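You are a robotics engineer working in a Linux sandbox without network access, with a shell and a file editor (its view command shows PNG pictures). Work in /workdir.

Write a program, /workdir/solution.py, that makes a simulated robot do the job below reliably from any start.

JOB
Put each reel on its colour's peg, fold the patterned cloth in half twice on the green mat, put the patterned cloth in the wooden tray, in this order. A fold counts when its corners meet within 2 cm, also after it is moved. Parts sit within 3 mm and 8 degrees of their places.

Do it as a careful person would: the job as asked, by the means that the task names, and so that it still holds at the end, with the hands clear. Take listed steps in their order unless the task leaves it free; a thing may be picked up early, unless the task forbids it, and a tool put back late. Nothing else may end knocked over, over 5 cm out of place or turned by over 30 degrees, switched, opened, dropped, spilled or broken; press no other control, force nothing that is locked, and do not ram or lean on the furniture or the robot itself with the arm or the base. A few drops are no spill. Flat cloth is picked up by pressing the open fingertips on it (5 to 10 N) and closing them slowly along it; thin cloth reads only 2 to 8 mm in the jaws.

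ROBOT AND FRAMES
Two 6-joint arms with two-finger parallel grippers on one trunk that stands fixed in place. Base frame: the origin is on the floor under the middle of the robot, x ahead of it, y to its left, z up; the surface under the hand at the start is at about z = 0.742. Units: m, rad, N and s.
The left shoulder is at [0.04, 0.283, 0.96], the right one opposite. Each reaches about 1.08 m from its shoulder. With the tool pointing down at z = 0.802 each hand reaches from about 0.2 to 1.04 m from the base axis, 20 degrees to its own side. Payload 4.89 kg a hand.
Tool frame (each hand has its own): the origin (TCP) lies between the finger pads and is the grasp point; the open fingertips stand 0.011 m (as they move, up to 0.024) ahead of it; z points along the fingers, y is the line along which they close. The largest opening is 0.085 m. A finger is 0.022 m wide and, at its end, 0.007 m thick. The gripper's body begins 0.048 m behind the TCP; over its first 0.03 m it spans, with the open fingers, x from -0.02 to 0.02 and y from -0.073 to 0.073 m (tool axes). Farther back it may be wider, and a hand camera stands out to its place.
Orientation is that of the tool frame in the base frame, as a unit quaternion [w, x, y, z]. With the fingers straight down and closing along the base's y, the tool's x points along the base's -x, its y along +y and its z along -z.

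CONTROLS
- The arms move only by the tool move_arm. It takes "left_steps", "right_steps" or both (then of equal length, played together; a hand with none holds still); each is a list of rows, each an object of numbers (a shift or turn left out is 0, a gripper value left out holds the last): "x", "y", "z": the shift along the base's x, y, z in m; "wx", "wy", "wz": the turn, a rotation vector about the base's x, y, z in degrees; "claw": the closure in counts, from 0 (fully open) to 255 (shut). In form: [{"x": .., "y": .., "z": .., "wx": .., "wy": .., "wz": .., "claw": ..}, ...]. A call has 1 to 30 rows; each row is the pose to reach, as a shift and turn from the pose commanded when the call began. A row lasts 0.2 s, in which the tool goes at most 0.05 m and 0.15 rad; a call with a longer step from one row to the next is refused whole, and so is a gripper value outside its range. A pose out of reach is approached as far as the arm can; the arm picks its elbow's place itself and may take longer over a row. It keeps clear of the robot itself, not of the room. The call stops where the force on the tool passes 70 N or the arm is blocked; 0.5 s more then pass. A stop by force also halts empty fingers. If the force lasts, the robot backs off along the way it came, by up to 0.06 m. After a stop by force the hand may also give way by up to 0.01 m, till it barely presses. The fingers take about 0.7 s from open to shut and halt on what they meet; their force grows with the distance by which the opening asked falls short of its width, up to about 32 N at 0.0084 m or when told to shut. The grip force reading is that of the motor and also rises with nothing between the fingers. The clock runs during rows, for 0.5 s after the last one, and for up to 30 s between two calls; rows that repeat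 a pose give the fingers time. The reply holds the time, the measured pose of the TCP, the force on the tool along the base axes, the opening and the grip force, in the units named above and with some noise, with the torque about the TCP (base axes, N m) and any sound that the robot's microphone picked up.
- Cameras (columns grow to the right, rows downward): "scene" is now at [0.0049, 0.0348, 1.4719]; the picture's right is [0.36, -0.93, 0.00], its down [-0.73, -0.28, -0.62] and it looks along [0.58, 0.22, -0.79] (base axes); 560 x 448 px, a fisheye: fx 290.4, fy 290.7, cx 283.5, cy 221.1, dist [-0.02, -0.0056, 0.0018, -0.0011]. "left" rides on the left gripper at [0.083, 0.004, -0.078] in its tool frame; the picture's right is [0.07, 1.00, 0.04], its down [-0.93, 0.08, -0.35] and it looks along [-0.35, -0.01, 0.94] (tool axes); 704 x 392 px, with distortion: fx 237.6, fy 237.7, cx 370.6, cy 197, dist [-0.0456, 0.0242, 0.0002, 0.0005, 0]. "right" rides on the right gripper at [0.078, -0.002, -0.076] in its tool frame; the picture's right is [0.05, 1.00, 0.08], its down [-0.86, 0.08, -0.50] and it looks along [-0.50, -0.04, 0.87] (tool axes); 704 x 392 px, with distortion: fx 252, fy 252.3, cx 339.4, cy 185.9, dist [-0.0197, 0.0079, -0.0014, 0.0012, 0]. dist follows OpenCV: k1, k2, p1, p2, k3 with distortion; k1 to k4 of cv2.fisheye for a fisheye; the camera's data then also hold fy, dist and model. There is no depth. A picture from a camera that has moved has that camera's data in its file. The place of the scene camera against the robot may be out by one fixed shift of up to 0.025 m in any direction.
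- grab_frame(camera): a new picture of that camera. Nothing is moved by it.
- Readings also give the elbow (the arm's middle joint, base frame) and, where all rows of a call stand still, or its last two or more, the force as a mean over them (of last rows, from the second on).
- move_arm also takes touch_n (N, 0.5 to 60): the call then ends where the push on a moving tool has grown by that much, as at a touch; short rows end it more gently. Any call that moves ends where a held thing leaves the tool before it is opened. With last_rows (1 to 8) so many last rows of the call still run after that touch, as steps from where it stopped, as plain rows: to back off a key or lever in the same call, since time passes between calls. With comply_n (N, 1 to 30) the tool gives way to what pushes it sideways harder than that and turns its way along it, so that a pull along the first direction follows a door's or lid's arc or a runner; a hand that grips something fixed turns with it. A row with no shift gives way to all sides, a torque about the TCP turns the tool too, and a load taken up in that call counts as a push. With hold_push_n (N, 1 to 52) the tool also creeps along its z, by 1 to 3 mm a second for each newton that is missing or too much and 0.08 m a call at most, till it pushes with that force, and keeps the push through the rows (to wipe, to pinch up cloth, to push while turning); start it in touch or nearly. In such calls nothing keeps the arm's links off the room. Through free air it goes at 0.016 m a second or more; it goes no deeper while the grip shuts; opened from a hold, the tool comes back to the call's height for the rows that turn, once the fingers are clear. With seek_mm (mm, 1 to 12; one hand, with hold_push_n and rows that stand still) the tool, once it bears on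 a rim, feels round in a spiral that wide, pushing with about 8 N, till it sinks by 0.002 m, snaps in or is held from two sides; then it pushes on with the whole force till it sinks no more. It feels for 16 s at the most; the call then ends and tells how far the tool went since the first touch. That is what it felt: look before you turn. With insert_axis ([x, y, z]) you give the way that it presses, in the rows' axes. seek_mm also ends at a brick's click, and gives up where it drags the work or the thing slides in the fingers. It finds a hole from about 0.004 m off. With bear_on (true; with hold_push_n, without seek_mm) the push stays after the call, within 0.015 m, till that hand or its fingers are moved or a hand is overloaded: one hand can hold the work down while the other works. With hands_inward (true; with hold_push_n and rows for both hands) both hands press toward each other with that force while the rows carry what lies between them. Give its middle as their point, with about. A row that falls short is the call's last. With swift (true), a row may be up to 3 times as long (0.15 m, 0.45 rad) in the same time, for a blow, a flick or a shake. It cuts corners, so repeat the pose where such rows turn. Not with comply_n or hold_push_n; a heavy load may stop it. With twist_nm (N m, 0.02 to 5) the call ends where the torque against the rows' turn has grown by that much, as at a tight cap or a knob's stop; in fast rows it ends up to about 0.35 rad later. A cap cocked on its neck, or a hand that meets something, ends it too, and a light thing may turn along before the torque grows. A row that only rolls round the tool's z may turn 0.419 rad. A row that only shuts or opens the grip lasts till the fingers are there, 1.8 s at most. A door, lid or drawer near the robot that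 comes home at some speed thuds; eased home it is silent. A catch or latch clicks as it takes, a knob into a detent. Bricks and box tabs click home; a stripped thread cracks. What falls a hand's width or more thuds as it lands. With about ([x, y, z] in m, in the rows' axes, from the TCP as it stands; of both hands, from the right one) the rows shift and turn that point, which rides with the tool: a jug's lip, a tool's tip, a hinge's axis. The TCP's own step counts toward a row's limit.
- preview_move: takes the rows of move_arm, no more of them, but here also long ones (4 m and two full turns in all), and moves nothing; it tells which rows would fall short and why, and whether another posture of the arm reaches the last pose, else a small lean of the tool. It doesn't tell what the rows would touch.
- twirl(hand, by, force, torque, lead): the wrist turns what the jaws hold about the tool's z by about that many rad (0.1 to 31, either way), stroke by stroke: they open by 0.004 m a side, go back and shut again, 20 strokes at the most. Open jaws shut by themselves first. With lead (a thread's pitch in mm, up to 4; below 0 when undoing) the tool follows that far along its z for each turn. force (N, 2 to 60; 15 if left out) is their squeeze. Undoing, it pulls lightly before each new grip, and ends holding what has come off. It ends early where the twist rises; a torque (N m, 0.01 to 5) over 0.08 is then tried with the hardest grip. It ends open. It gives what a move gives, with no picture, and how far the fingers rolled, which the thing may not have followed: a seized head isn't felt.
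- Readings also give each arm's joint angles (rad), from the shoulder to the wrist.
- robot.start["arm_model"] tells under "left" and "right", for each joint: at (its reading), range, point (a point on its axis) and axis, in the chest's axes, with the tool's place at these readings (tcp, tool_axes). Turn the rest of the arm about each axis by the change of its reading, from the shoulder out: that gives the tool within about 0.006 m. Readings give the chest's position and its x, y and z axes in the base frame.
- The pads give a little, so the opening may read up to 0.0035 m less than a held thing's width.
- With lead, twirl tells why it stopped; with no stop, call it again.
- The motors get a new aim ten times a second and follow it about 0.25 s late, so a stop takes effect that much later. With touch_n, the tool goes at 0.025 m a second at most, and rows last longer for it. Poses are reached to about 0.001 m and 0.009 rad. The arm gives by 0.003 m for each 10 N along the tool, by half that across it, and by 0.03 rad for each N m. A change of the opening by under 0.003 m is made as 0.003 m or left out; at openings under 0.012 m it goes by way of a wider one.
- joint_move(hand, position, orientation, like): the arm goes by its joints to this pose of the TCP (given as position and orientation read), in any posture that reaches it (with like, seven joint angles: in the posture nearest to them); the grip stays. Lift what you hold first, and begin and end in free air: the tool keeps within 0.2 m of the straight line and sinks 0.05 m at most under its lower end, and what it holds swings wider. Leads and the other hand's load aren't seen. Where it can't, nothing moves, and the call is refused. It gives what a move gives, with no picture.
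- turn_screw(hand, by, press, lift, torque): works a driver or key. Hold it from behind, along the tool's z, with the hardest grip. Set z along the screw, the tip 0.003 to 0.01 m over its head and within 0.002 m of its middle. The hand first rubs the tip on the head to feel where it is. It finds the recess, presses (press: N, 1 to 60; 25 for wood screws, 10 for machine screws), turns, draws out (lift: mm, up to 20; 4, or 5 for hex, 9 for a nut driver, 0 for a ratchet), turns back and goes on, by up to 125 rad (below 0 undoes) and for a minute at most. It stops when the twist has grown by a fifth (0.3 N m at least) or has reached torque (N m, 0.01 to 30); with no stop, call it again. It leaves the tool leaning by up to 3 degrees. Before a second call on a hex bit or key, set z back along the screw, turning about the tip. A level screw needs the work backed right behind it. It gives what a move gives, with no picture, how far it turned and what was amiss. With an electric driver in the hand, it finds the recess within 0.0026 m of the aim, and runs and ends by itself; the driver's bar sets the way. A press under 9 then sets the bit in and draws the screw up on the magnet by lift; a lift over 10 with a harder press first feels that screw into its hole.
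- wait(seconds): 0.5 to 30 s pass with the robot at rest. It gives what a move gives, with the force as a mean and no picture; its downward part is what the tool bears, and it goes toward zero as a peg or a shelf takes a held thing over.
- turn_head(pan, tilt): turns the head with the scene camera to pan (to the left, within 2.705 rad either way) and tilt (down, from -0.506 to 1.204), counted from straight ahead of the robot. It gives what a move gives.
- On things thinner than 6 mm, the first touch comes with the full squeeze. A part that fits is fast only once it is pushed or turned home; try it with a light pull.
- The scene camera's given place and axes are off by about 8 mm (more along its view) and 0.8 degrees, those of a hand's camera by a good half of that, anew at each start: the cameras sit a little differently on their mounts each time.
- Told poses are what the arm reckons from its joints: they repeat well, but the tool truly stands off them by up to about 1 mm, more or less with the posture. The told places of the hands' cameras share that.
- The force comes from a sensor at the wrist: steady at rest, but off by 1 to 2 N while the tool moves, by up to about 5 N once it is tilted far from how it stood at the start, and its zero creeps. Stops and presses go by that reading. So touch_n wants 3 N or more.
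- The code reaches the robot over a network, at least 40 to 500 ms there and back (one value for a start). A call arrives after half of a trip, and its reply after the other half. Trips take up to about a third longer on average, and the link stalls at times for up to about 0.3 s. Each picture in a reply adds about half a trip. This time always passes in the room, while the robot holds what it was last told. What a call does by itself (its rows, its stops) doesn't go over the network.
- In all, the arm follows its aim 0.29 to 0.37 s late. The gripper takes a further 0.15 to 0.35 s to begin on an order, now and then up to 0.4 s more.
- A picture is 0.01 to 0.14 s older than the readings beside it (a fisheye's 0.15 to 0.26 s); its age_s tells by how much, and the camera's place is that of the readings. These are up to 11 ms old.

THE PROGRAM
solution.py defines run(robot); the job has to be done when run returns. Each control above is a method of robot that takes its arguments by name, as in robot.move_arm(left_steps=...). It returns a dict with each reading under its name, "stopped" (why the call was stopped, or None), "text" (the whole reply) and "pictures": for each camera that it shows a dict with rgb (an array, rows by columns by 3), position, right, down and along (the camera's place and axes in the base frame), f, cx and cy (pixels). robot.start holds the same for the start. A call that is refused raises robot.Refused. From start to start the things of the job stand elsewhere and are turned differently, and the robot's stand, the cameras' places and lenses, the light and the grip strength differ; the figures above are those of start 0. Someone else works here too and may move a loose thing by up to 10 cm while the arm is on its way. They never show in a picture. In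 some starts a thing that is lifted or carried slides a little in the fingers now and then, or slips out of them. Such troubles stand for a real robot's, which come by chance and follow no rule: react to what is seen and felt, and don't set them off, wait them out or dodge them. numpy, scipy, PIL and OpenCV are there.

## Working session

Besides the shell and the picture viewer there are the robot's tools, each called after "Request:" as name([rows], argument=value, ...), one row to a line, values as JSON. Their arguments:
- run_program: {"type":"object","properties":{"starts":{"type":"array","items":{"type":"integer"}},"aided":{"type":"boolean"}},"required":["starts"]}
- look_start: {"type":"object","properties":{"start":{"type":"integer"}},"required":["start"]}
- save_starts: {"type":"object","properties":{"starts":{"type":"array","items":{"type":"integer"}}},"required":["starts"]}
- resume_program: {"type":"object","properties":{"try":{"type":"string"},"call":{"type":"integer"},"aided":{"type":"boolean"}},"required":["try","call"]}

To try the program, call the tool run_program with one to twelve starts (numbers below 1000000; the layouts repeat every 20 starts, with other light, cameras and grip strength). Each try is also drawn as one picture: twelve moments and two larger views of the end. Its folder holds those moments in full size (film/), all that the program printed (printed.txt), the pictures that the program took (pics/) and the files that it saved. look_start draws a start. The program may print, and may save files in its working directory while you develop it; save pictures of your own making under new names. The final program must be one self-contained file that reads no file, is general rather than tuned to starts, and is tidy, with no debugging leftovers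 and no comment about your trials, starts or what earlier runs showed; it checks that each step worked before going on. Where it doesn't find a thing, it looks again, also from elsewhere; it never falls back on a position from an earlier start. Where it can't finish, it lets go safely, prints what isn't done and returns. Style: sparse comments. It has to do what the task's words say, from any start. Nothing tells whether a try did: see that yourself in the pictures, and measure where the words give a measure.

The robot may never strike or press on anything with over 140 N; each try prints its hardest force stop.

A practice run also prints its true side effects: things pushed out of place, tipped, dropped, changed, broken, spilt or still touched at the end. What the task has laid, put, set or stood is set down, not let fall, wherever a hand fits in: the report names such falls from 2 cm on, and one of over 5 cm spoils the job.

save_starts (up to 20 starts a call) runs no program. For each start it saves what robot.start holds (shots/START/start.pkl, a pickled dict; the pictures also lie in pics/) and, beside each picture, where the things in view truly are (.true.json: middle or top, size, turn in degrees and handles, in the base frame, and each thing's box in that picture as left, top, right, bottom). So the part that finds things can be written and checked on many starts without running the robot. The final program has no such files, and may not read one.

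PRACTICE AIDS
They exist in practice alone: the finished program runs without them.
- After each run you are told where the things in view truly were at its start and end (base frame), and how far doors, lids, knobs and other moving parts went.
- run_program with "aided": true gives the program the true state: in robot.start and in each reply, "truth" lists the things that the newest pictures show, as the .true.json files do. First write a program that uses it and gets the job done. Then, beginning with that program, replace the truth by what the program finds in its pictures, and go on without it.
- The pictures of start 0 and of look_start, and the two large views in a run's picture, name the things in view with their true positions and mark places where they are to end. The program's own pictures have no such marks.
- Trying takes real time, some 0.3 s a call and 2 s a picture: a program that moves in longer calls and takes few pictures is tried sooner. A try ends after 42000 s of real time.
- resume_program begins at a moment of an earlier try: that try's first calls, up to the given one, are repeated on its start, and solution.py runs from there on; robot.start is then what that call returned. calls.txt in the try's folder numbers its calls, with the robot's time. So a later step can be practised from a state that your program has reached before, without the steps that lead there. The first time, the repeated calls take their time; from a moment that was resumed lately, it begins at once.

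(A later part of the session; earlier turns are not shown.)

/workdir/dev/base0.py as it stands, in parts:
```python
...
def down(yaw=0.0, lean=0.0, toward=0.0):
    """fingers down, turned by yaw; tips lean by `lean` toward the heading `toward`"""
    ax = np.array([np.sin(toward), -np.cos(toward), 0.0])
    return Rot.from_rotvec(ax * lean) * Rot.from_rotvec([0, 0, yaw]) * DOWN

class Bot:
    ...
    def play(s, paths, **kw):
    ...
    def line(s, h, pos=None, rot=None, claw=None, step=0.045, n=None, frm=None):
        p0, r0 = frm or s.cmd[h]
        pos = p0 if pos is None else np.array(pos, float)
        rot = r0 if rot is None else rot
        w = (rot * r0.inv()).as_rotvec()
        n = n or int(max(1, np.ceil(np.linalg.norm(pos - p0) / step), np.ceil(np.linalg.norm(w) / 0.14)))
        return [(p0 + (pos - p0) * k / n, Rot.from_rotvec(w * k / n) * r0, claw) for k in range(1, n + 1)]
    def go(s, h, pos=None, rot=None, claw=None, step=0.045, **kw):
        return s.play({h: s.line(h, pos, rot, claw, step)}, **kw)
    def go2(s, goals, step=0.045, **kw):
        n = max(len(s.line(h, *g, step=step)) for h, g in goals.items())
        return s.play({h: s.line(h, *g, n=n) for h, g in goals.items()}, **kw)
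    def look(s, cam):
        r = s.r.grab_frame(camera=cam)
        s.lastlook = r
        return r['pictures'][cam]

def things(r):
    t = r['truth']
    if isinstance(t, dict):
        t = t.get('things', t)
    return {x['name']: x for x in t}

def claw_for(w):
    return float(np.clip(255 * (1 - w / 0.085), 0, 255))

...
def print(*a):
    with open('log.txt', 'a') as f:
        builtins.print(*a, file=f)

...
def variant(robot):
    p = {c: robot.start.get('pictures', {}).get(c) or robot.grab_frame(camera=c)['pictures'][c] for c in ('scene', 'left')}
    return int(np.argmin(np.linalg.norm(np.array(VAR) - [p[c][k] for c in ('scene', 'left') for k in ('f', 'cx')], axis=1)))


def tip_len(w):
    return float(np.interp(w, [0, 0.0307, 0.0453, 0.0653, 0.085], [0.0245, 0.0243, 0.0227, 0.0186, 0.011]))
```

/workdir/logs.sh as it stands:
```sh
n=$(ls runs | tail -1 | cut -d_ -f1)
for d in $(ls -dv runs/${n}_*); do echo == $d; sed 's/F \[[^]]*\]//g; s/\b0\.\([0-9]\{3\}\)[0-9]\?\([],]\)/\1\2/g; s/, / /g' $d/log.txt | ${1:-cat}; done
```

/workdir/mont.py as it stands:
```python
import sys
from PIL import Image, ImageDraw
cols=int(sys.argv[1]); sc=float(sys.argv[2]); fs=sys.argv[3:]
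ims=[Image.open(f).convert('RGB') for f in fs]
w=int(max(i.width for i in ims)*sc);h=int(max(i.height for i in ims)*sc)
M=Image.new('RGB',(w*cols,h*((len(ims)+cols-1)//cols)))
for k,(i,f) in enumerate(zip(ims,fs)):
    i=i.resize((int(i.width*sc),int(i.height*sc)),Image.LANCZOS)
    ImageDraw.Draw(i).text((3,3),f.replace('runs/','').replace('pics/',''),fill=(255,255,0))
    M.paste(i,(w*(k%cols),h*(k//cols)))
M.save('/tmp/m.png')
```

Request:
run_program(starts=[11,31,51,71,91,111], aided=true)

```text
start 11: the program ran to its end; ended at 31 s after 14 calls; force stops 0; side effects: none; picture: runs/009_start11/film.png
truly, at the start (base frame, m): blue thread reel middle [0.537, -0.279, 0.761], turned 87.0 degrees; yellow thread reel middle [0.49, -0.426, 0.761], turned 171.0 degrees; red thread reel middle [0.517, -0.359, 0.761], turned -63.0 degrees; patterned cloth middle [0.656, 0.022, 0.743], its own corners [[0.828, -0.165, 0.742], [0.845, 0.191, 0.742], [0.485, 0.209, 0.742], [0.469, -0.15, 0.742]], 100% lying open; green mat top [0.664, 0.051, 0.742], turned 85.0 degrees; order tray top [0.7, -0.332, 0.745], turned -99.0 degrees; reel holder middle [0.437, -0.323, 0.761], turned -95.0 degrees; wooden tray middle [0.7, -0.332, 0.756], turned -99.0 degrees
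truly, at the end (base frame, m): blue thread reel middle [0.537, -0.279, 0.761], turned 87.0 degrees; yellow thread reel middle [0.49, -0.426, 0.761], turned 171.0 degrees; red thread reel middle [0.517, -0.359, 0.761], turned -63.0 degrees; patterned cloth middle [0.79, 0.013, 0.744], its own corners [[0.871, -0.167, 0.742], [0.872, 0.193, 0.742], [0.857, 0.183, 0.747], [0.834, -0.156, 0.758]], 48% lying open; green mat top [0.664, 0.051, 0.742], turned 85.0 degrees; order tray top [0.7, -0.332, 0.745], turned -99.0 degrees; wooden tray middle [0.7, -0.332, 0.756], turned -99.0 degrees; spray bottle middle [0.97, 0.375, 0.875], turned 170.0 degrees; glue bottle middle [1.014, -0.38, 0.827], turned 54.0 degrees; teal t-shirt middle [0.693, 0.515, 0.766], its own corners (two of the hem, then the upper outer ends) [[0.71, 0.505, 0.741], [0.681, 0.566, 0.741], [0.663, 0.604, 0.745], [0.752, 0.436, 0.741]], the middle of its top edge [0.702, 0.629, 0.741], 24% lying open; reel holder middle [0.437, -0.323, 0.761], turned -95.0 degrees

start 31: the program ran to its end; ended at 29 s after 14 calls; force stops 0; side effects: none; picture: runs/009_start31/film.png
truly, at the start (base frame, m): blue thread reel middle [0.537, -0.279, 0.761], turned 87.0 degrees; yellow thread reel middle [0.49, -0.426, 0.761], turned 171.0 degrees; red thread reel middle [0.517, -0.359, 0.761], turned -63.0 degrees; patterned cloth middle [0.656, 0.022, 0.743], its own corners [[0.828, -0.165, 0.742], [0.845, 0.191, 0.742], [0.485, 0.209, 0.742], [0.469, -0.15, 0.742]], 100% lying open; green mat top [0.664, 0.051, 0.742], turned 85.0 degrees; order tray top [0.7, -0.332, 0.745], turned -99.0 degrees; reel holder middle [0.437, -0.323, 0.761], turned -95.0 degrees; wooden tray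 middle [0.7, -0.332, 0.756], turned -99.0 degrees
truly, at the end (base frame, m): blue thread reel middle [0.537, -0.279, 0.761], turned 87.0 degrees; yellow thread reel middle [0.49, -0.426, 0.761], turned 171.0 degrees; red thread reel middle [0.517, -0.359, 0.761], turned -63.0 degrees; patterned cloth middle [0.763, 0.012, 0.745], its own corners [[0.847, -0.167, 0.742], [0.842, 0.193, 0.742], [0.832, 0.186, 0.747], [0.844, -0.146, 0.756]], 48% lying open; green mat top [0.664, 0.051, 0.742], turned 85.0 degrees; order tray top [0.7, -0.332, 0.745], turned -99.0 degrees; wooden tray middle [0.7, -0.332, 0.756], turned -99.0 degrees; spray bottle middle [0.97, 0.375, 0.875], turned 170.0 degrees; glue bottle middle [1.014, -0.38, 0.827], turned 54.0 degrees; teal t-shirt middle [0.693, 0.515, 0.766], its own corners (two of the hem, then the upper outer ends) [[0.71, 0.505, 0.741], [0.681, 0.566, 0.741], [0.663, 0.604, 0.745], [0.752, 0.436, 0.741]], the middle of its top edge [0.702, 0.629, 0.741], 24% lying open; reel holder middle [0.437, -0.323, 0.761], turned -95.0 degrees

start 51: the program ran to its end; ended at 33 s after 14 calls; force stops 0; side effects: none; picture: runs/009_start51/film.png
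truly, at the start (base frame, m): blue thread reel middle [0.537, -0.279, 0.761], turned 87.0 degrees; yellow thread reel middle [0.49, -0.426, 0.761], turned 171.0 degrees; red thread reel middle [0.517, -0.359, 0.761], turned -63.0 degrees; patterned cloth middle [0.656, 0.022, 0.743], its own corners [[0.828, -0.165, 0.742], [0.845, 0.191, 0.742], [0.485, 0.209, 0.742], [0.469, -0.15, 0.742]], 100% lying open; green mat top [0.664, 0.051, 0.742], turned 85.0 degrees; order tray top [0.7, -0.332, 0.745], turned -99.0 degrees; reel holder middle [0.437, -0.323, 0.761], turned -95.0 degrees; wooden tray middle [0.7, -0.332, 0.756], turned -99.0 degrees
truly, at the end (base frame, m): blue thread reel middle [0.537, -0.279, 0.761], turned 87.0 degrees; yellow thread reel middle [0.49, -0.426, 0.761], turned 171.0 degrees; red thread reel middle [0.517, -0.359, 0.761], turned -63.0 degrees; patterned cloth middle [0.825, 0.011, 0.745], its own corners [[0.895, -0.172, 0.74], [0.913, 0.188, 0.742], [0.873, 0.179, 0.764], [0.86, -0.16, 0.756]], 48% lying open; green mat top [0.664, 0.051, 0.742], turned 85.0 degrees; order tray top [0.7, -0.332, 0.745], turned -99.0 degrees; wooden tray middle [0.7, -0.332, 0.756], turned -99.0 degrees; spray bottle middle [0.97, 0.375, 0.875], turned 170.0 degrees; glue bottle middle [1.014, -0.38, 0.827], turned 54.0 degrees; teal t-shirt middle [0.693, 0.515, 0.766], its own corners (two of the hem, then the upper outer ends) [[0.71, 0.505, 0.741], [0.681, 0.566, 0.741], [0.663, 0.604, 0.745], [0.752, 0.436, 0.741]], the middle of its top edge [0.702, 0.629, 0.741], 24% lying open; reel holder middle [0.437, -0.323, 0.761], turned -95.0 degrees

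start 71: the program ran to its end; ended at 26 s after 13 calls; force stops 0; side effects: none; picture: runs/009_start71/film.png
truly, at the start (base frame, m): blue thread reel middle [0.537, -0.279, 0.761], turned 87.0 degrees; yellow thread reel middle [0.49, -0.426, 0.761], turned 171.0 degrees; red thread reel middle [0.517, -0.359, 0.761], turned -63.0 degrees; patterned cloth middle [0.656, 0.022, 0.743], its own corners [[0.828, -0.165, 0.742], [0.845, 0.191, 0.742], [0.485, 0.209, 0.742], [0.469, -0.15, 0.742]], 100% lying open; green mat top [0.664, 0.051, 0.742], turned 85.0 degrees; order tray top [0.7, -0.332, 0.745], turned -99.0 degrees; wooden tray middle [0.7, -0.332, 0.756], turned -99.0 degrees; reel holder middle [0.437, -0.323, 0.761], turned -95.0 degrees
truly, at the end (base frame, m): blue thread reel middle [0.537, -0.279, 0.761], turned 87.0 degrees; yellow thread reel middle [0.49, -0.426, 0.761], turned 171.0 degrees; red thread reel middle [0.517, -0.359, 0.761], turned -63.0 degrees; patterned cloth middle [0.727, 0.062, 0.748], its own corners [[0.757, -0.16, 0.742], [0.924, 0.157, 0.741], [0.827, 0.167, 0.769], [0.569, -0.016, 0.743]], 63% lying open; green mat top [0.664, 0.051, 0.742], turned 85.0 degrees; order tray top [0.7, -0.332, 0.745], turned -99.0 degrees; wooden tray middle [0.7, -0.332, 0.756], turned -99.0 degrees; spray bottle middle [0.97, 0.375, 0.875], turned 170.0 degrees; glue bottle middle [1.014, -0.38, 0.827], turned 54.0 degrees; teal t-shirt middle [0.693, 0.515, 0.766], its own corners (two of the hem, then the upper outer ends) [[0.71, 0.505, 0.741], [0.681, 0.566, 0.741], [0.663, 0.604, 0.745], [0.752, 0.436, 0.741]], the middle of its top edge [0.702, 0.629, 0.741], 24% lying open; reel holder middle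 [0.437, -0.323, 0.761], turned -95.0 degrees

start 91: the program ran to its end; ended at 33 s after 14 calls; force stops 0; side effects: none; picture: runs/009_start91/film.png
truly, at the start (base frame, m): blue thread reel middle [0.537, -0.279, 0.761], turned 87.0 degrees; yellow thread reel middle [0.49, -0.426, 0.761], turned 171.0 degrees; red thread reel middle [0.517, -0.359, 0.761], turned -63.0 degrees; patterned cloth middle [0.656, 0.022, 0.743], its own corners [[0.828, -0.165, 0.742], [0.845, 0.191, 0.742], [0.485, 0.209, 0.742], [0.469, -0.15, 0.742]], 100% lying open; green mat top [0.664, 0.051, 0.742], turned 85.0 degrees; order tray top [0.7, -0.332, 0.745], turned -99.0 degrees; reel holder middle [0.437, -0.323, 0.761], turned -95.0 degrees; wooden tray middle [0.7, -0.332, 0.756], turned -99.0 degrees
truly, at the end (base frame, m): blue thread reel middle [0.537, -0.279, 0.761], turned 87.0 degrees; yellow thread reel middle [0.49, -0.426, 0.761], turned 171.0 degrees; red thread reel middle [0.517, -0.359, 0.761], turned -63.0 degrees; patterned cloth middle [0.765, 0.017, 0.744], its own corners [[0.824, -0.17, 0.742], [0.863, 0.188, 0.742], [0.836, 0.176, 0.745], [0.822, -0.155, 0.754]], 49% lying open; green mat top [0.664, 0.051, 0.742], turned 85.0 degrees; order tray top [0.7, -0.332, 0.745], turned -99.0 degrees; wooden tray middle [0.7, -0.332, 0.756], turned -99.0 degrees; spray bottle middle [0.97, 0.375, 0.875], turned 170.0 degrees; glue bottle middle [1.014, -0.38, 0.827], turned 54.0 degrees; teal t-shirt middle [0.693, 0.515, 0.766], its own corners (two of the hem, then the upper outer ends) [[0.71, 0.505, 0.741], [0.681, 0.566, 0.741], [0.663, 0.604, 0.745], [0.752, 0.436, 0.741]], the middle of its top edge [0.702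, 0.629, 0.741], 24% lying open; reel holder middle [0.437, -0.323, 0.761], turned -95.0 degrees

start 111: the program ran to its end; ended at 29 s after 14 calls; force stops 0; side effects: none; picture: runs/009_start111/film.png
truly, at the start (base frame, m): blue thread reel middle [0.537, -0.279, 0.761], turned 87.0 degrees; yellow thread reel middle [0.49, -0.426, 0.761], turned 171.0 degrees; red thread reel middle [0.517, -0.359, 0.761], turned -63.0 degrees; patterned cloth middle [0.656, 0.022, 0.743], its own corners [[0.828, -0.165, 0.742], [0.845, 0.191, 0.742], [0.485, 0.209, 0.742], [0.469, -0.15, 0.742]], 100% lying open; green mat top [0.664, 0.051, 0.742], turned 85.0 degrees; order tray top [0.7, -0.332, 0.745], turned -99.0 degrees; reel holder middle [0.437, -0.323, 0.761], turned -95.0 degrees; wooden tray middle [0.7, -0.332, 0.756], turned -99.0 degrees
truly, at the end (base frame, m): blue thread reel middle [0.537, -0.279, 0.761], turned 87.0 degrees; yellow thread reel middle [0.49, -0.426, 0.761], turned 171.0 degrees; red thread reel middle [0.517, -0.359, 0.761], turned -63.0 degrees; patterned cloth middle [0.773, 0.02, 0.744], its own corners [[0.833, -0.173, 0.742], [0.89, 0.182, 0.742], [0.849, 0.178, 0.765], [0.811, -0.154, 0.757]], 52% lying open; green mat top [0.664, 0.051, 0.742], turned 85.0 degrees; order tray top [0.7, -0.332, 0.745], turned -99.0 degrees; wooden tray middle [0.7, -0.332, 0.756], turned -99.0 degrees; spray bottle middle [0.97, 0.375, 0.875], turned 170.0 degrees; glue bottle middle [1.014, -0.38, 0.827], turned 54.0 degrees; teal t-shirt middle [0.693, 0.515, 0.766], its own corners (two of the hem, then the upper outer ends) [[0.71, 0.505, 0.741], [0.681, 0.566, 0.741], [0.663, 0.604, 0.745], [0.752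, 0.436, 0.741]], the middle of its top edge [0.702, 0.629, 0.741], 24% lying open; reel holder middle [0.437, -0.323, 0.761], turned -95.0 degrees
```

```bash
cd /workdir; bash logs.sh | sed 's/ l \[[^]]*\]//; s/ r \[[^]]*\]//' | tr -s ' ' | sed -z 's/\n cloth//g'; python3 mont.py 3 0.8 $(for s in 11 31 51 71 91 111; do ls runs/009_start$s/pics/*right.png | tail -3; done)
```

```text
== runs/009_start11
pinch t 13.9 op 0.0019 op 0.0016  [[828 -168 742] [846 191 742] [529 191 742] [515 -144 742]] 0.89 0.763
arc t 19.2 op 0.0019 op 0.0019  [[827 -167 742] [844 192 742] [781 184 771] [765 -157 769]] 0.48 0.789
open t 20.9 op 0.0708 op 0.0701  [[827 -167 742] [844 192 742] [815 184 759] [789 -153 0.76]] 0.48 0.762
back t 23.5 op 0.0708 op 0.0701  [[827 -167 742] [844 192 742] [816 184 759] [789 -153 0.76]] 0.48 0.762
sweep t 25.8 op 0.0708 op 0.0701  [[835 -166 742] [847 193 742] [818 183 759] [797 -153 759]] 0.48 0.763
sweep t 28.2 op 0.0708 op 0.0701  [[872 -167 742] [872 193 742] [859 184 743] [0.84 -156 758]] 0.48 0.759
up t 30.5 op 0.0708 op 0.0701  [[871 -167 742] [872 193 742] [857 183 747] [834 -156 758]] 0.48 0.758
94.33922910690308
== runs/009_start31
pinch t 12.5 op 0.0016 op 0.0016  [[828 -167 742] [845 192 742] [525 193 744] [518 -147 742]] 0.89 0.763
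arc t 17.8 op 0.0016 op 0.0016  [[0.83 -167 742] [844 192 742] [777 185 775] [771 -161 0.77]] 0.48 0.794
open t 19.5 op 0.0708 op 0.07  [[0.83 -167 742] [844 192 742] [814 179 761] [791 -155 762]] 0.48 0.762
back t 22.1 op 0.0708 op 0.07  [[0.83 -167 742] [844 192 742] [814 179 761] [791 -155 762]] 0.48 0.762
sweep t 24.4 op 0.0708 op 0.07  [[0.83 -167 742] [844 192 742] [815 178 761] [791 -157 759]] 0.48 0.761
sweep t 26.8 op 0.0708 op 0.07  [[847 -167 742] [842 193 742] [833 186 747] [849 -145 744]] 0.48 0.758
up t 28.7 op 0.0704 op 0.07  [[847 -167 742] [842 193 742] [832 186 747] [844 -146 756]] 0.48 0.758
92.84480595588684
== runs/009_start51
pinch t 13.6 op 0.0016 op 0.0016  [[0.82 -166 742] [837 193 742] [0.55 199 743] [524 -144 742]] 0.84 0.77
arc t 19.1 op 0.0016 op 0.0016  [[0.82 -166 742] [837 192 742] [778 187 0.79] [754 -156 785]] 0.48 0.815
open t 21.1 op 0.07 op 0.0704  [[821 -167 742] [837 192 742] [0.79 183 761] [785 -157 756]] 0.48 0.761
back t 24.2 op 0.07 op 0.0708  [[821 -167 742] [837 192 742] [0.79 183 761] [785 -157 756]] 0.48 0.761
sweep t 26.8 op 0.07 op 0.0708  [[846 -168 742] [859 192 742] [814 182 762] [0.81 -157 756]] 0.48 0.762
sweep t 29.8 op 0.0704 op 0.0712  [[896 -171 0.74] [913 188 742] [876 179 764] [861 -0.16 756]] 0.48 0.764
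up t 32.3 op 0.07 op 0.0704  [[895 -172 0.74] [913 188 742] [873 179 764] [0.86 -0.16 756]] 0.48 0.764
96.29191827774048
== runs/009_start71
pinch t 11.4 op 0.0015 op 0.0 stopped in row 16 (right hand): the held thing left the tool; the comm [[822 -0.17 742] [843 189 742] [529 189 742] [514 -131 742]] 0.88 0.769
arc t 16.7 op 0.0015 op 0.0  [[759 -0.16 742] [917 161 742] [0.77 179 747] [567 -0.02 743]] 0.63 0.78
open t 18.4 op 0.0707 op 0.0704  [[759 -0.16 742] [917 161 742] [783 186 752] [567 -0.02 743]] 0.63 0.78
sweep t 20.8 op 0.0707 op 0.0704  [[757 -0.16 742] [924 157 741] [805 0.18 751] [569 -016 743]] 0.63 0.78
sweep t 23.2 op 0.0707 op 0.0704  [[757 -0.16 742] [924 157 741] [843 151 751] [569 -016 743]] 0.63 0.78
up t 25.5 op 0.0707 op 0.0704  [[757 -0.16 742] [924 157 741] [827 167 769] [569 -016 743]] 0.63 0.78
82.7665331363678
== runs/009_start91
pinch t 13.8 op 0.0015 op 0.0015  [[826 -167 742] [843 192 742] [544 194 742] [523 -148 742]] 0.86 0.77
arc t 19.4 op 0.0015 op 0.0015  [[826 -166 742] [844 192 742] [773 185 789] [758 -161 785]] 0.48 0.813
open t 21.4 op 0.07 op 0.0708  [[827 -167 742] [844 191 742] [802 179 747] [781 -0.16 0.76]] 0.48 0.76
back t 24.7 op 0.07 op 0.0708  [[827 -167 742] [844 191 742] [802 179 747] [781 -0.16 0.76]] 0.48 0.76
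sweep t 27.2 op 0.07 op 0.0708  [[827 -167 742] [844 191 742] [802 179 747] [781 -0.16 0.76]] 0.48 0.76
sweep t 30.3 op 0.07 op 0.0708  [[824 -0.17 742] [863 188 742] [841 174 749] [822 -155 755]] 0.48 0.756
up t 32.5 op 0.07 op 0.0708  [[824 -0.17 742] [863 188 742] [836 176 745] [822 -155 754]] 0.49 0.759
95.08654069900513
== runs/009_start111
pinch t 12.6 op 0.0016 op 0.0016  [[825 -167 742] [843 192 742] [521 189 744] [513 -141 742]] 0.87 0.763
arc t 17.9 op 0.0016 op 0.0016  [[837 -168 742] [843 192 742] [773 188 758] [756 -154 757]] 0.51 0.779
open t 19.6 op 0.0704 op 0.0704  [[836 -168 742] [845 192 742] [0.79 172 771] [0.79 -149 769]] 0.52 0.771
back t 22.3 op 0.0704 op 0.0704  [[836 -168 742] [845 192 742] [0.79 172 771] [0.79 -149 769]] 0.52 0.771
sweep t 24.6 op 0.0704 op 0.0704  [[839 -168 742] [847 192 742] [792 171 769] [796 -0.15 768]] 0.52 0.769
sweep t 27.0 op 0.0704 op 0.0704  [[833 -173 742] [891 182 742] [862 175 758] [811 -154 757]] 0.52 0.761
up t 28.9 op 0.0704 op 0.0704  [[833 -173 742] [0.89 182 742] [849 178 765] [811 -154 757]] 0.52 0.765
87.68379735946655
```

View /tmp/m.png

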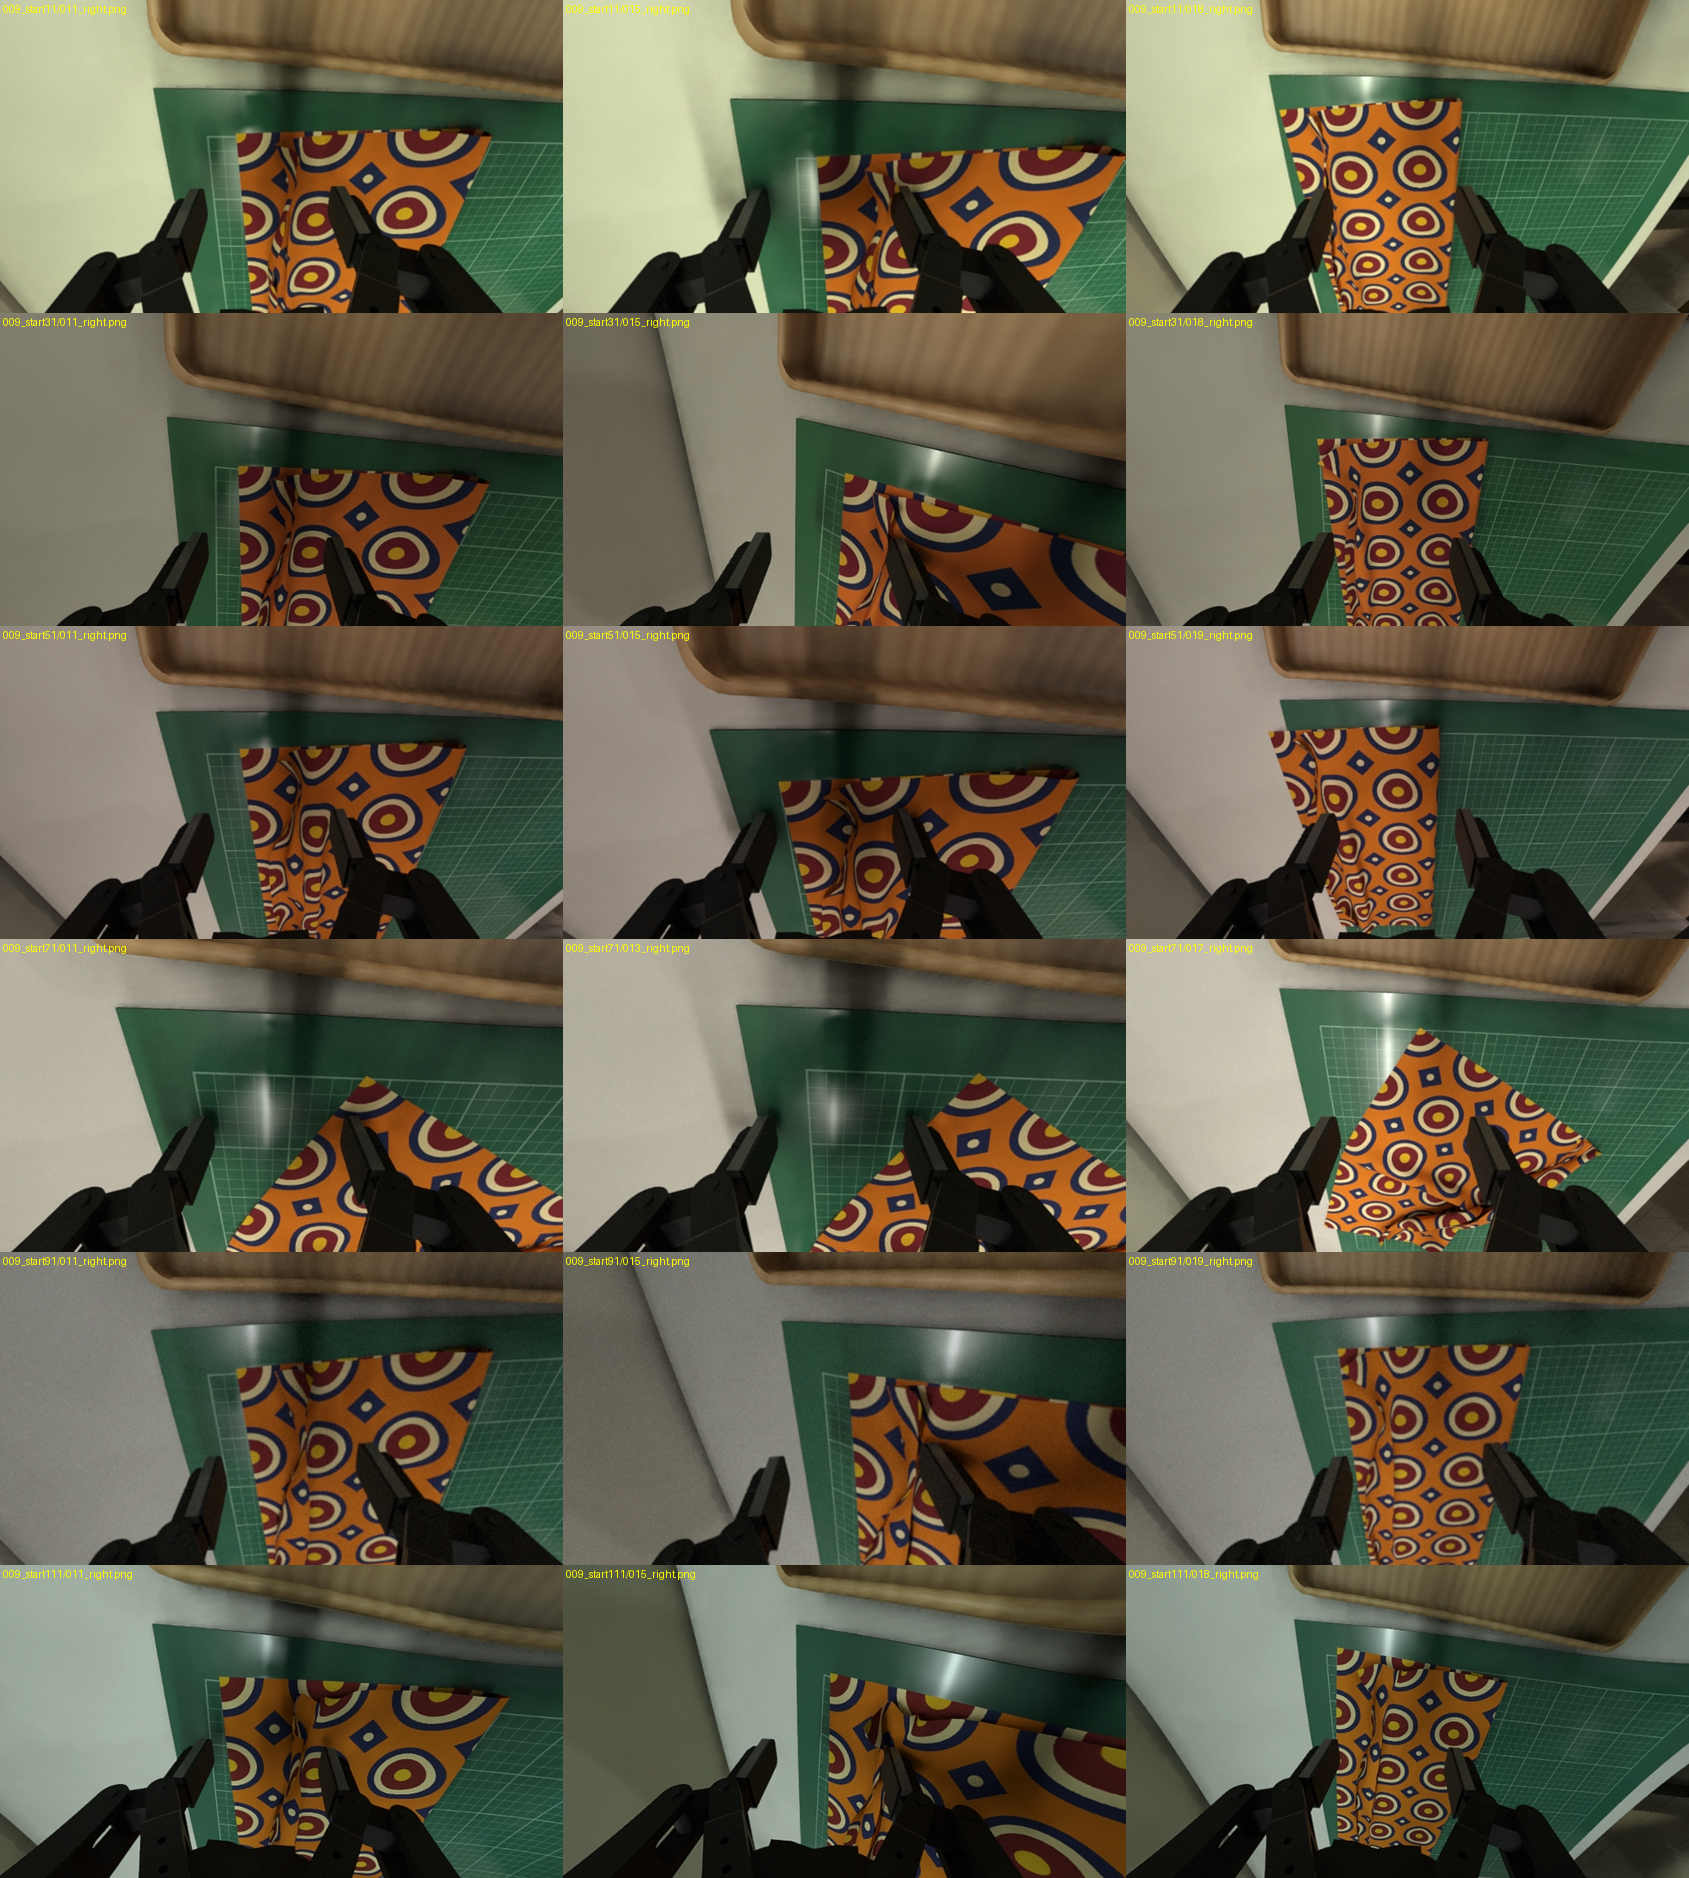

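```bash
cd /workdir; cat > dev/e8.py <<'E'

def corners(b):
    for r in (b.last, getattr(b, 'lastlook', b.last)):
        if 'patterned cloth' in things(r):
            return np.array(things(r)['patterned cloth']['own_corners'])

def log(b, tag):
    r = b.last; c = things(r).get('patterned cloth')
    C = np.array(c['own_corners'])
    print(tag, r['t'], 'op', r.get('left_opening'), r.get('right_opening'), str(np.round(C * 1000).astype(int).tolist()).replace(',', ''), c['lies_open'], c['top_z'], (r['stopped'] or '')[:70], 'REACH' * ('out of reach' in r['text']))

def pinch(b, P, R, w, push=7):
    b.go2({h: (P[h] + Z * 0.12, R[h], claw_for(w)) for h in P})
    b.go2({h: (P[h] + Z * (tip_len(w) + 0.012), R[h], claw_for(w)) for h in P})
    for h in P:
        b.go(h, P[h], touch_n=4)
    b.play({h: [(*b.cmd[h], None)] * 2 + [(b.cmd[h][0], R[h], claw_for(x)) for x in list(np.linspace(w, 0, 15)[1:]) + [0] * 5] for h in P}, hold_push_n=push)
    log(b, 'pinch')

def path(b, P, Y, u, pts, tag):
    rows = {}; head = np.arctan2(u[1], u[0])
    for h in P:
        rows[h] = []; frm = b.cmd[h]
        for s, z, t, n, op in pts:
            r = down(Y[h], np.radians(t), head)
            rows[h] += b.line(h, P[h] + u * s + Z * z + r.apply([0, 0, -0.0245]), r, None if op is None else claw_for(op), n=n, frm=frm); frm = rows[h][-1][:2]
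    b.play(rows); log(b, tag)

def lay(b, P, Y, u, t0, t1, s0, travel, cam):
    path(b, P, Y, u, [(0, 0.03, 0, 3, None), (0, 0.17, 0, 8, None)], 'lift')
    b.look(cam)
    path(b, P, Y, u, [(s0, 0.165, t0, 8, None)], 'ready')
    b.look(cam)
    e = s0 - travel; c, s = np.cos(np.radians(t1)), np.sin(np.radians(t1))
    path(b, P, Y, u, [(s0 - travel * 0.55, 0.095, t1, 8, None), (e, 0.012, t1, 8, None)], 'lay')
    b.look(cam)
    path(b, P, Y, u, [(e, 0.016, t1, 3, 0.016), (e - 0.05 * s, 0.016 + 0.05 * c, t1, 5, 0.016), (e, 0.15, 0, 8, 0.06)], 'off')
    b.look(cam)

def run(robot):
    b = Bot(robot)
    w, side, t0, t1 = [
      (0.075, 0.04, 0, 45),
      (0.075, 0.07, 45, 45),
      (0.06, 0.055, 30, 45),
      (0.085, 0.09, 45, 45),
      ][variant(robot)]
    C = corners(b); c = C.mean(0)
    u = C[0] + C[1] - C[2] - C[3]; u /= np.linalg.norm(u); v = np.cross(Z, u)
    yaw = np.arctan2(u[1], u[0])
    Y = dict(left=yaw - np.pi / 2, right=yaw + np.pi / 2)
    P = dict(left=c + v * (0.18 - side), right=c - v * (0.18 - side))
    pinch(b, P, {h: down(Y[h]) for h in P}, w)
    lay(b, P, Y, u, t0, t1, 0.07, 0.22, 'right')
    C = corners(b); z = c[2]
    v = C[1] + C[2] - C[0] - C[3]; v[2] = 0; v /= np.linalg.norm(v); u = np.cross(v, Z); yaw = np.arctan2(u[1], u[0])
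    c = C.mean(0) - u * 0.09; c[2] = z
    b.go('left', c + v * 0.3 + Z * 0.2, down(yaw - np.pi / 2))
    Y = dict(right=yaw); P = dict(right=c)
    pinch(b, P, {h: down(Y[h]) for h in P}, w)
    lay(b, P, Y, v, t0, t1, 0.09, 0.22, 'left')
    b.look('right')
E
cat dev/base0.py dev/e8.py > solution.py
cat > logs.sh <<'E'
n=$(ls runs | tail -1 | cut -d_ -f1)
for d in $(ls -dv runs/${n}_*); do echo == $d; cat $d/log.txt | eval ${1:-cat}; done
E
```

```text
(no output)
```

Request:
run_program(starts=[11,31,51,71], aided=true)

```text
start 11: the program ran to its end; ended at 82 s after 27 calls; force stops 0; side effects: none; picture: runs/010_start11/film.png
truly, at the start (base frame, m): blue thread reel middle [0.537, -0.279, 0.761], turned 87.0 degrees; yellow thread reel middle [0.49, -0.426, 0.761], turned 171.0 degrees; red thread reel middle [0.517, -0.359, 0.761], turned -63.0 degrees; patterned cloth middle [0.656, 0.022, 0.743], its own corners [[0.828, -0.165, 0.742], [0.845, 0.191, 0.742], [0.485, 0.209, 0.742], [0.469, -0.15, 0.742]], 100% lying open; green mat top [0.664, 0.051, 0.742], turned 85.0 degrees; order tray top [0.7, -0.332, 0.745], turned -99.0 degrees; reel holder middle [0.437, -0.323, 0.761], turned -95.0 degrees; wooden tray middle [0.7, -0.332, 0.756], turned -99.0 degrees
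truly, at the end (base frame, m): blue thread reel middle [0.537, -0.279, 0.761], turned 87.0 degrees; yellow thread reel middle [0.49, -0.426, 0.761], turned 171.0 degrees; red thread reel middle [0.517, -0.359, 0.761], turned -63.0 degrees; patterned cloth middle [0.552, -0.044, 0.746], its own corners [[0.64, 0.029, 0.742], [0.636, 0.041, 0.744], [0.597, 0.049, 0.742], [0.605, 0.036, 0.744]], 23% lying open; green mat top [0.664, 0.051, 0.742], turned 85.0 degrees; order tray top [0.7, -0.332, 0.745], turned -99.0 degrees; teal t-shirt middle [0.693, 0.515, 0.766], its own corners (two of the hem, then the upper outer ends) [[0.71, 0.505, 0.741], [0.681, 0.566, 0.741], [0.663, 0.604, 0.745], [0.752, 0.436, 0.741]], the middle of its top edge [0.702, 0.629, 0.741], 24% lying open; reel holder middle [0.437, -0.323, 0.761], turned -95.0 degrees; wooden tray middle [0.7, -0.332, 0.756], turned -99.0 degrees; spray bottle middle [0.97, 0.375, 0.875], turned 170.0 degrees

start 31: the program ran to its end; ended at 105 s after 27 calls; force stops 0; side effects: none; picture: runs/010_start31/film.png
truly, at the start (base frame, m): blue thread reel middle [0.537, -0.279, 0.761], turned 87.0 degrees; yellow thread reel middle [0.49, -0.426, 0.761], turned 171.0 degrees; red thread reel middle [0.517, -0.359, 0.761], turned -63.0 degrees; patterned cloth middle [0.656, 0.022, 0.743], its own corners [[0.828, -0.165, 0.742], [0.845, 0.191, 0.742], [0.485, 0.209, 0.742], [0.469, -0.15, 0.742]], 100% lying open; green mat top [0.664, 0.051, 0.742], turned 85.0 degrees; order tray top [0.7, -0.332, 0.745], turned -99.0 degrees; reel holder middle [0.437, -0.323, 0.761], turned -95.0 degrees; wooden tray middle [0.7, -0.332, 0.756], turned -99.0 degrees
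truly, at the end (base frame, m): blue thread reel middle [0.537, -0.279, 0.761], turned 87.0 degrees; yellow thread reel middle [0.49, -0.426, 0.761], turned 171.0 degrees; red thread reel middle [0.517, -0.359, 0.761], turned -63.0 degrees; patterned cloth middle [0.56, -0.049, 0.749], its own corners [[0.648, 0.026, 0.742], [0.646, 0.031, 0.744], [0.643, 0.038, 0.744], [0.643, 0.025, 0.743]], 22% lying open; green mat top [0.664, 0.051, 0.742], turned 85.0 degrees; order tray top [0.7, -0.332, 0.745], turned -99.0 degrees; teal t-shirt middle [0.693, 0.515, 0.766], its own corners (two of the hem, then the upper outer ends) [[0.71, 0.505, 0.741], [0.681, 0.566, 0.741], [0.663, 0.604, 0.745], [0.752, 0.436, 0.741]], the middle of its top edge [0.702, 0.629, 0.741], 24% lying open; reel holder middle [0.437, -0.323, 0.761], turned -95.0 degrees; wooden tray middle [0.7, -0.332, 0.756], turned -99.0 degrees; spray bottle middle [0.97, 0.375, 0.875], turned 170.0 degrees

start 51: the program ran to its end; ended at 66 s after 27 calls; force stops 0; side effects: none; picture: runs/010_start51/film.png
truly, at the start (base frame, m): blue thread reel middle [0.537, -0.279, 0.761], turned 87.0 degrees; yellow thread reel middle [0.49, -0.426, 0.761], turned 171.0 degrees; red thread reel middle [0.517, -0.359, 0.761], turned -63.0 degrees; patterned cloth middle [0.656, 0.022, 0.743], its own corners [[0.828, -0.165, 0.742], [0.845, 0.191, 0.742], [0.485, 0.209, 0.742], [0.469, -0.15, 0.742]], 100% lying open; green mat top [0.664, 0.051, 0.742], turned 85.0 degrees; order tray top [0.7, -0.332, 0.745], turned -99.0 degrees; reel holder middle [0.437, -0.323, 0.761], turned -95.0 degrees; wooden tray middle [0.7, -0.332, 0.756], turned -99.0 degrees
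truly, at the end (base frame, m): blue thread reel middle [0.537, -0.279, 0.761], turned 87.0 degrees; yellow thread reel middle [0.49, -0.426, 0.761], turned 171.0 degrees; red thread reel middle [0.517, -0.359, 0.761], turned -63.0 degrees; patterned cloth middle [0.563, -0.045, 0.748], its own corners [[0.646, 0.038, 0.742], [0.648, 0.045, 0.742], [0.634, 0.053, 0.743], [0.631, 0.042, 0.743]], 24% lying open; green mat top [0.664, 0.051, 0.742], turned 85.0 degrees; order tray top [0.7, -0.332, 0.745], turned -99.0 degrees; teal t-shirt middle [0.693, 0.515, 0.766], its own corners (two of the hem, then the upper outer ends) [[0.71, 0.505, 0.741], [0.681, 0.566, 0.741], [0.663, 0.604, 0.745], [0.752, 0.436, 0.741]], the middle of its top edge [0.702, 0.629, 0.741], 24% lying open; reel holder middle [0.437, -0.323, 0.761], turned -95.0 degrees; wooden tray middle [0.7, -0.332, 0.756], turned -99.0 degrees; spray bottle middle [0.97, 0.375, 0.875], turned 170.0 degrees

start 71: the program ran to its end; ended at 83 s after 27 calls; force stops 0; side effects: none; picture: runs/010_start71/film.png
truly, at the start (base frame, m): blue thread reel middle [0.537, -0.279, 0.761], turned 87.0 degrees; yellow thread reel middle [0.49, -0.426, 0.761], turned 171.0 degrees; red thread reel middle [0.517, -0.359, 0.761], turned -63.0 degrees; patterned cloth middle [0.656, 0.022, 0.743], its own corners [[0.828, -0.165, 0.742], [0.845, 0.191, 0.742], [0.485, 0.209, 0.742], [0.469, -0.15, 0.742]], 100% lying open; green mat top [0.664, 0.051, 0.742], turned 85.0 degrees; order tray top [0.7, -0.332, 0.745], turned -99.0 degrees; wooden tray middle [0.7, -0.332, 0.756], turned -99.0 degrees; reel holder middle [0.437, -0.323, 0.761], turned -95.0 degrees
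truly, at the end (base frame, m): blue thread reel middle [0.537, -0.279, 0.761], turned 87.0 degrees; yellow thread reel middle [0.49, -0.426, 0.761], turned 171.0 degrees; red thread reel middle [0.517, -0.359, 0.761], turned -63.0 degrees; patterned cloth middle [0.558, -0.071, 0.748], its own corners [[0.651, -0.012, 0.742], [0.665, -0.045, 0.768], [0.639, 0.032, 0.743], [0.637, 0.0, 0.742]], 24% lying open; green mat top [0.664, 0.051, 0.742], turned 85.0 degrees; order tray top [0.7, -0.332, 0.745], turned -99.0 degrees; teal t-shirt middle [0.693, 0.515, 0.766], its own corners (two of the hem, then the upper outer ends) [[0.71, 0.505, 0.741], [0.681, 0.566, 0.741], [0.663, 0.604, 0.745], [0.752, 0.436, 0.741]], the middle of its top edge [0.702, 0.629, 0.741], 24% lying open; reel holder middle [0.437, -0.323, 0.761], turned -95.0 degrees; wooden tray middle [0.7, -0.332, 0.756], turned -99.0 degrees; spray bottle middle [0.97, 0.375, 0.875], turned 170.0 degrees
```

```bash
cd /workdir; bash logs.sh; python3 mont.py 3 0.8 $(for s in 31 71; do ls runs/010_start$s/pics/*.png | tail -9; done)
```

```text
== runs/010_start11
pinch 35.9 op 0.0016 0.0016 [[789 -166 742] [807 194 742] [526 208 742] [509 -151 742]] 0.81 0.767  
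lift 39.7 op 0.0016 0.0016 [[659 -155 766] [668 203 769] [652 202 770] [646 -156 770]] 0.07 0.933  
ready 42.1 op 0.0016 0.0016 [[732 -159 762] [743 200 764] [729 198 765] [719 -160 765]] 0.06 0.928  
lay 46.0 op 0.0016 0.0016 [[633 -155 753] [650 204 742] [622 204 742] [603 -155 742]] 0.44 0.766  
off 50.2 op 0.06 0.0607 [[632 -154 753] [650 204 742] [622 204 742] [602 -155 742]] 0.47 0.753  
pinch 68.6 op 0.06 0.0019 [[623 -119 754] [647 166 742] [617 168 742] [597 -117 742]] 0.35 0.774  
lift 71.5 op 0.06 0.0019 [[628 -10 771] [626 53 763] [595 21 755] [601 20 764]] 0.06 0.939  
ready 73.9 op 0.06 0.0019 [[634 89 764] [629 151 759] [601 117 750] [607 121 759]] 0.06 0.934  
lay 77.9 op 0.06 0.0019 [[640 29 742] [636 40 744] [597 49 742] [605 36 744]] 0.22 0.771  
off 81.9 op 0.06 0.06 [[640 29 742] [636 41 744] [597 49 742] [605 36 744]] 0.23 0.766  
== runs/010_start31
pinch 39.1 op 0.0016 0.0016 [[789 -165 742] [806 194 742] [525 207 742] [507 -151 742]] 0.81 0.771  
lift 42.0 op 0.0016 0.0016 [[667 -162 772] [680 192 759] [650 200 769] [641 -156 767]] 0.08 0.938  
ready 44.5 op 0.0016 0.0016 [[729 -166 771] [760 187 756] [730 195 761] [712 -157 759]] 0.11 0.929  
lay 48.5 op 0.0016 0.0016 [[634 -162 743] [663 195 742] [653 203 742] [638 -157 742]] 0.46 0.771  
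off 52.5 op 0.0604 0.06 [[633 -162 743] [663 195 742] [653 203 742] [638 -157 742]] 0.47 0.766  
pinch 91.4 op 0.0604 0.0016 [[651 -115 743] [669 148 742] [660 157 742] [653 -106 742]] 0.37 0.777  
lift 94.3 op 0.0604 0.0016 [[642 7 768] [644 46 767] [643 29 763] [646 6 774]] 0.09 0.938  
ready 96.7 op 0.0604 0.0016 [[643 115 757] [636 134 758] [638 129 754] [638 124 761]] 0.08 0.923  
lay 100.7 op 0.0604 0.0016 [[648 26 743] [646 31 744] [643 38 744] [643 25 743]] 0.22 0.78  
off 104.8 op 0.0604 0.0604 [[648 26 742] [646 31 744] [643 38 744] [643 25 743]] 0.22 0.78  
== runs/010_start51
pinch 17.8 op 0.0016 0.0016 [[796 -166 742] [813 194 742] [520 208 742] [502 -151 742]] 0.84 0.76  
lift 20.9 op 0.0016 0.0016 [[657 -158 755] [678 199 755] [632 198 769] [618 -153 766]] 0.09 0.923  
ready 24.0 op 0.0016 0.0016 [[738 -162 752] [748 196 750] [707 193 761] [700 -157 758]] 0.09 0.916  
lay 28.6 op 0.0016 0.0016 [[650 -160 743] [670 199 742] [656 203 742] [642 -157 742]] 0.47 0.765  
off 33.2 op 0.06 0.0604 [[650 -160 743] [669 199 742] [655 202 742] [642 -157 742]] 0.48 0.766  
pinch 49.7 op 0.06 0.002 [[653 -129 743] [669 169 742] [655 174 742] [645 -127 742]] 0.4 0.776  
lift 52.8 op 0.06 0.002 [[633 -26 758] [645 24 755] [633 20 748] [631 -12 757]] 0.09 0.937  
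ready 55.9 op 0.06 0.002 [[654 116 749] [651 130 753] [635 128 743] [643 124 750]] 0.08 0.928  
lay 60.4 op 0.06 0.002 [[646 39 742] [648 45 742] [634 53 743] [631 43 743]] 0.23 0.774  
off 65.0 op 0.06 0.0604 [[646 38 742] [648 45 742] [634 53 743] [631 42 743]] 0.24 0.774  
== runs/010_start71
pinch 39.8 op 0.0015 0.0015 [[785 -162 742] [802 189 742] [535 211 742] [509 -148 742]] 0.77 0.775  
lift 42.7 op 0.0015 0.0015 [[671 -146 761] [659 140 748] [685 187 772] [637 -152 768]] 0.12 0.928  
ready 45.1 op 0.0015 0.0015 [[727 -140 754] [743 133 746] [766 187 772] [714 -133 752]] 0.12 0.927  
lay 49.0 op 0.0015 0.0015 [[645 -147 743] [672 140 742] [642 206 742] [638 -150 742]] 0.44 0.79  
off 53.0 op 0.06 0.0604 [[645 -148 743] [671 141 742] [641 206 742] [638 -150 742]] 0.46 0.789  
pinch 69.0 op 0.06 0.002 [[653 -99 743] [668 98 766] [644 163 742] [646 -103 742]] 0.34 0.791  
lift 71.9 op 0.06 0.002 [[644 -25 796] [620 93 836] [634 38 757] [636 -8 786]] 0.07 0.954  
ready 74.4 op 0.06 0.002 [[617 55 779] [624 199 874] [638 122 752] [610 79 774]] 0.1 0.948  
lay 78.4 op 0.06 0.002 [[651 -12 742] [667 -45 762] [639 32 743] [637 0 742]] 0.23 0.792  
off 82.3 op 0.06 0.0604 [[651 -12 742] [665 -45 768] [639 32 743] [637 0 742]] 0.24 0.788  
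```

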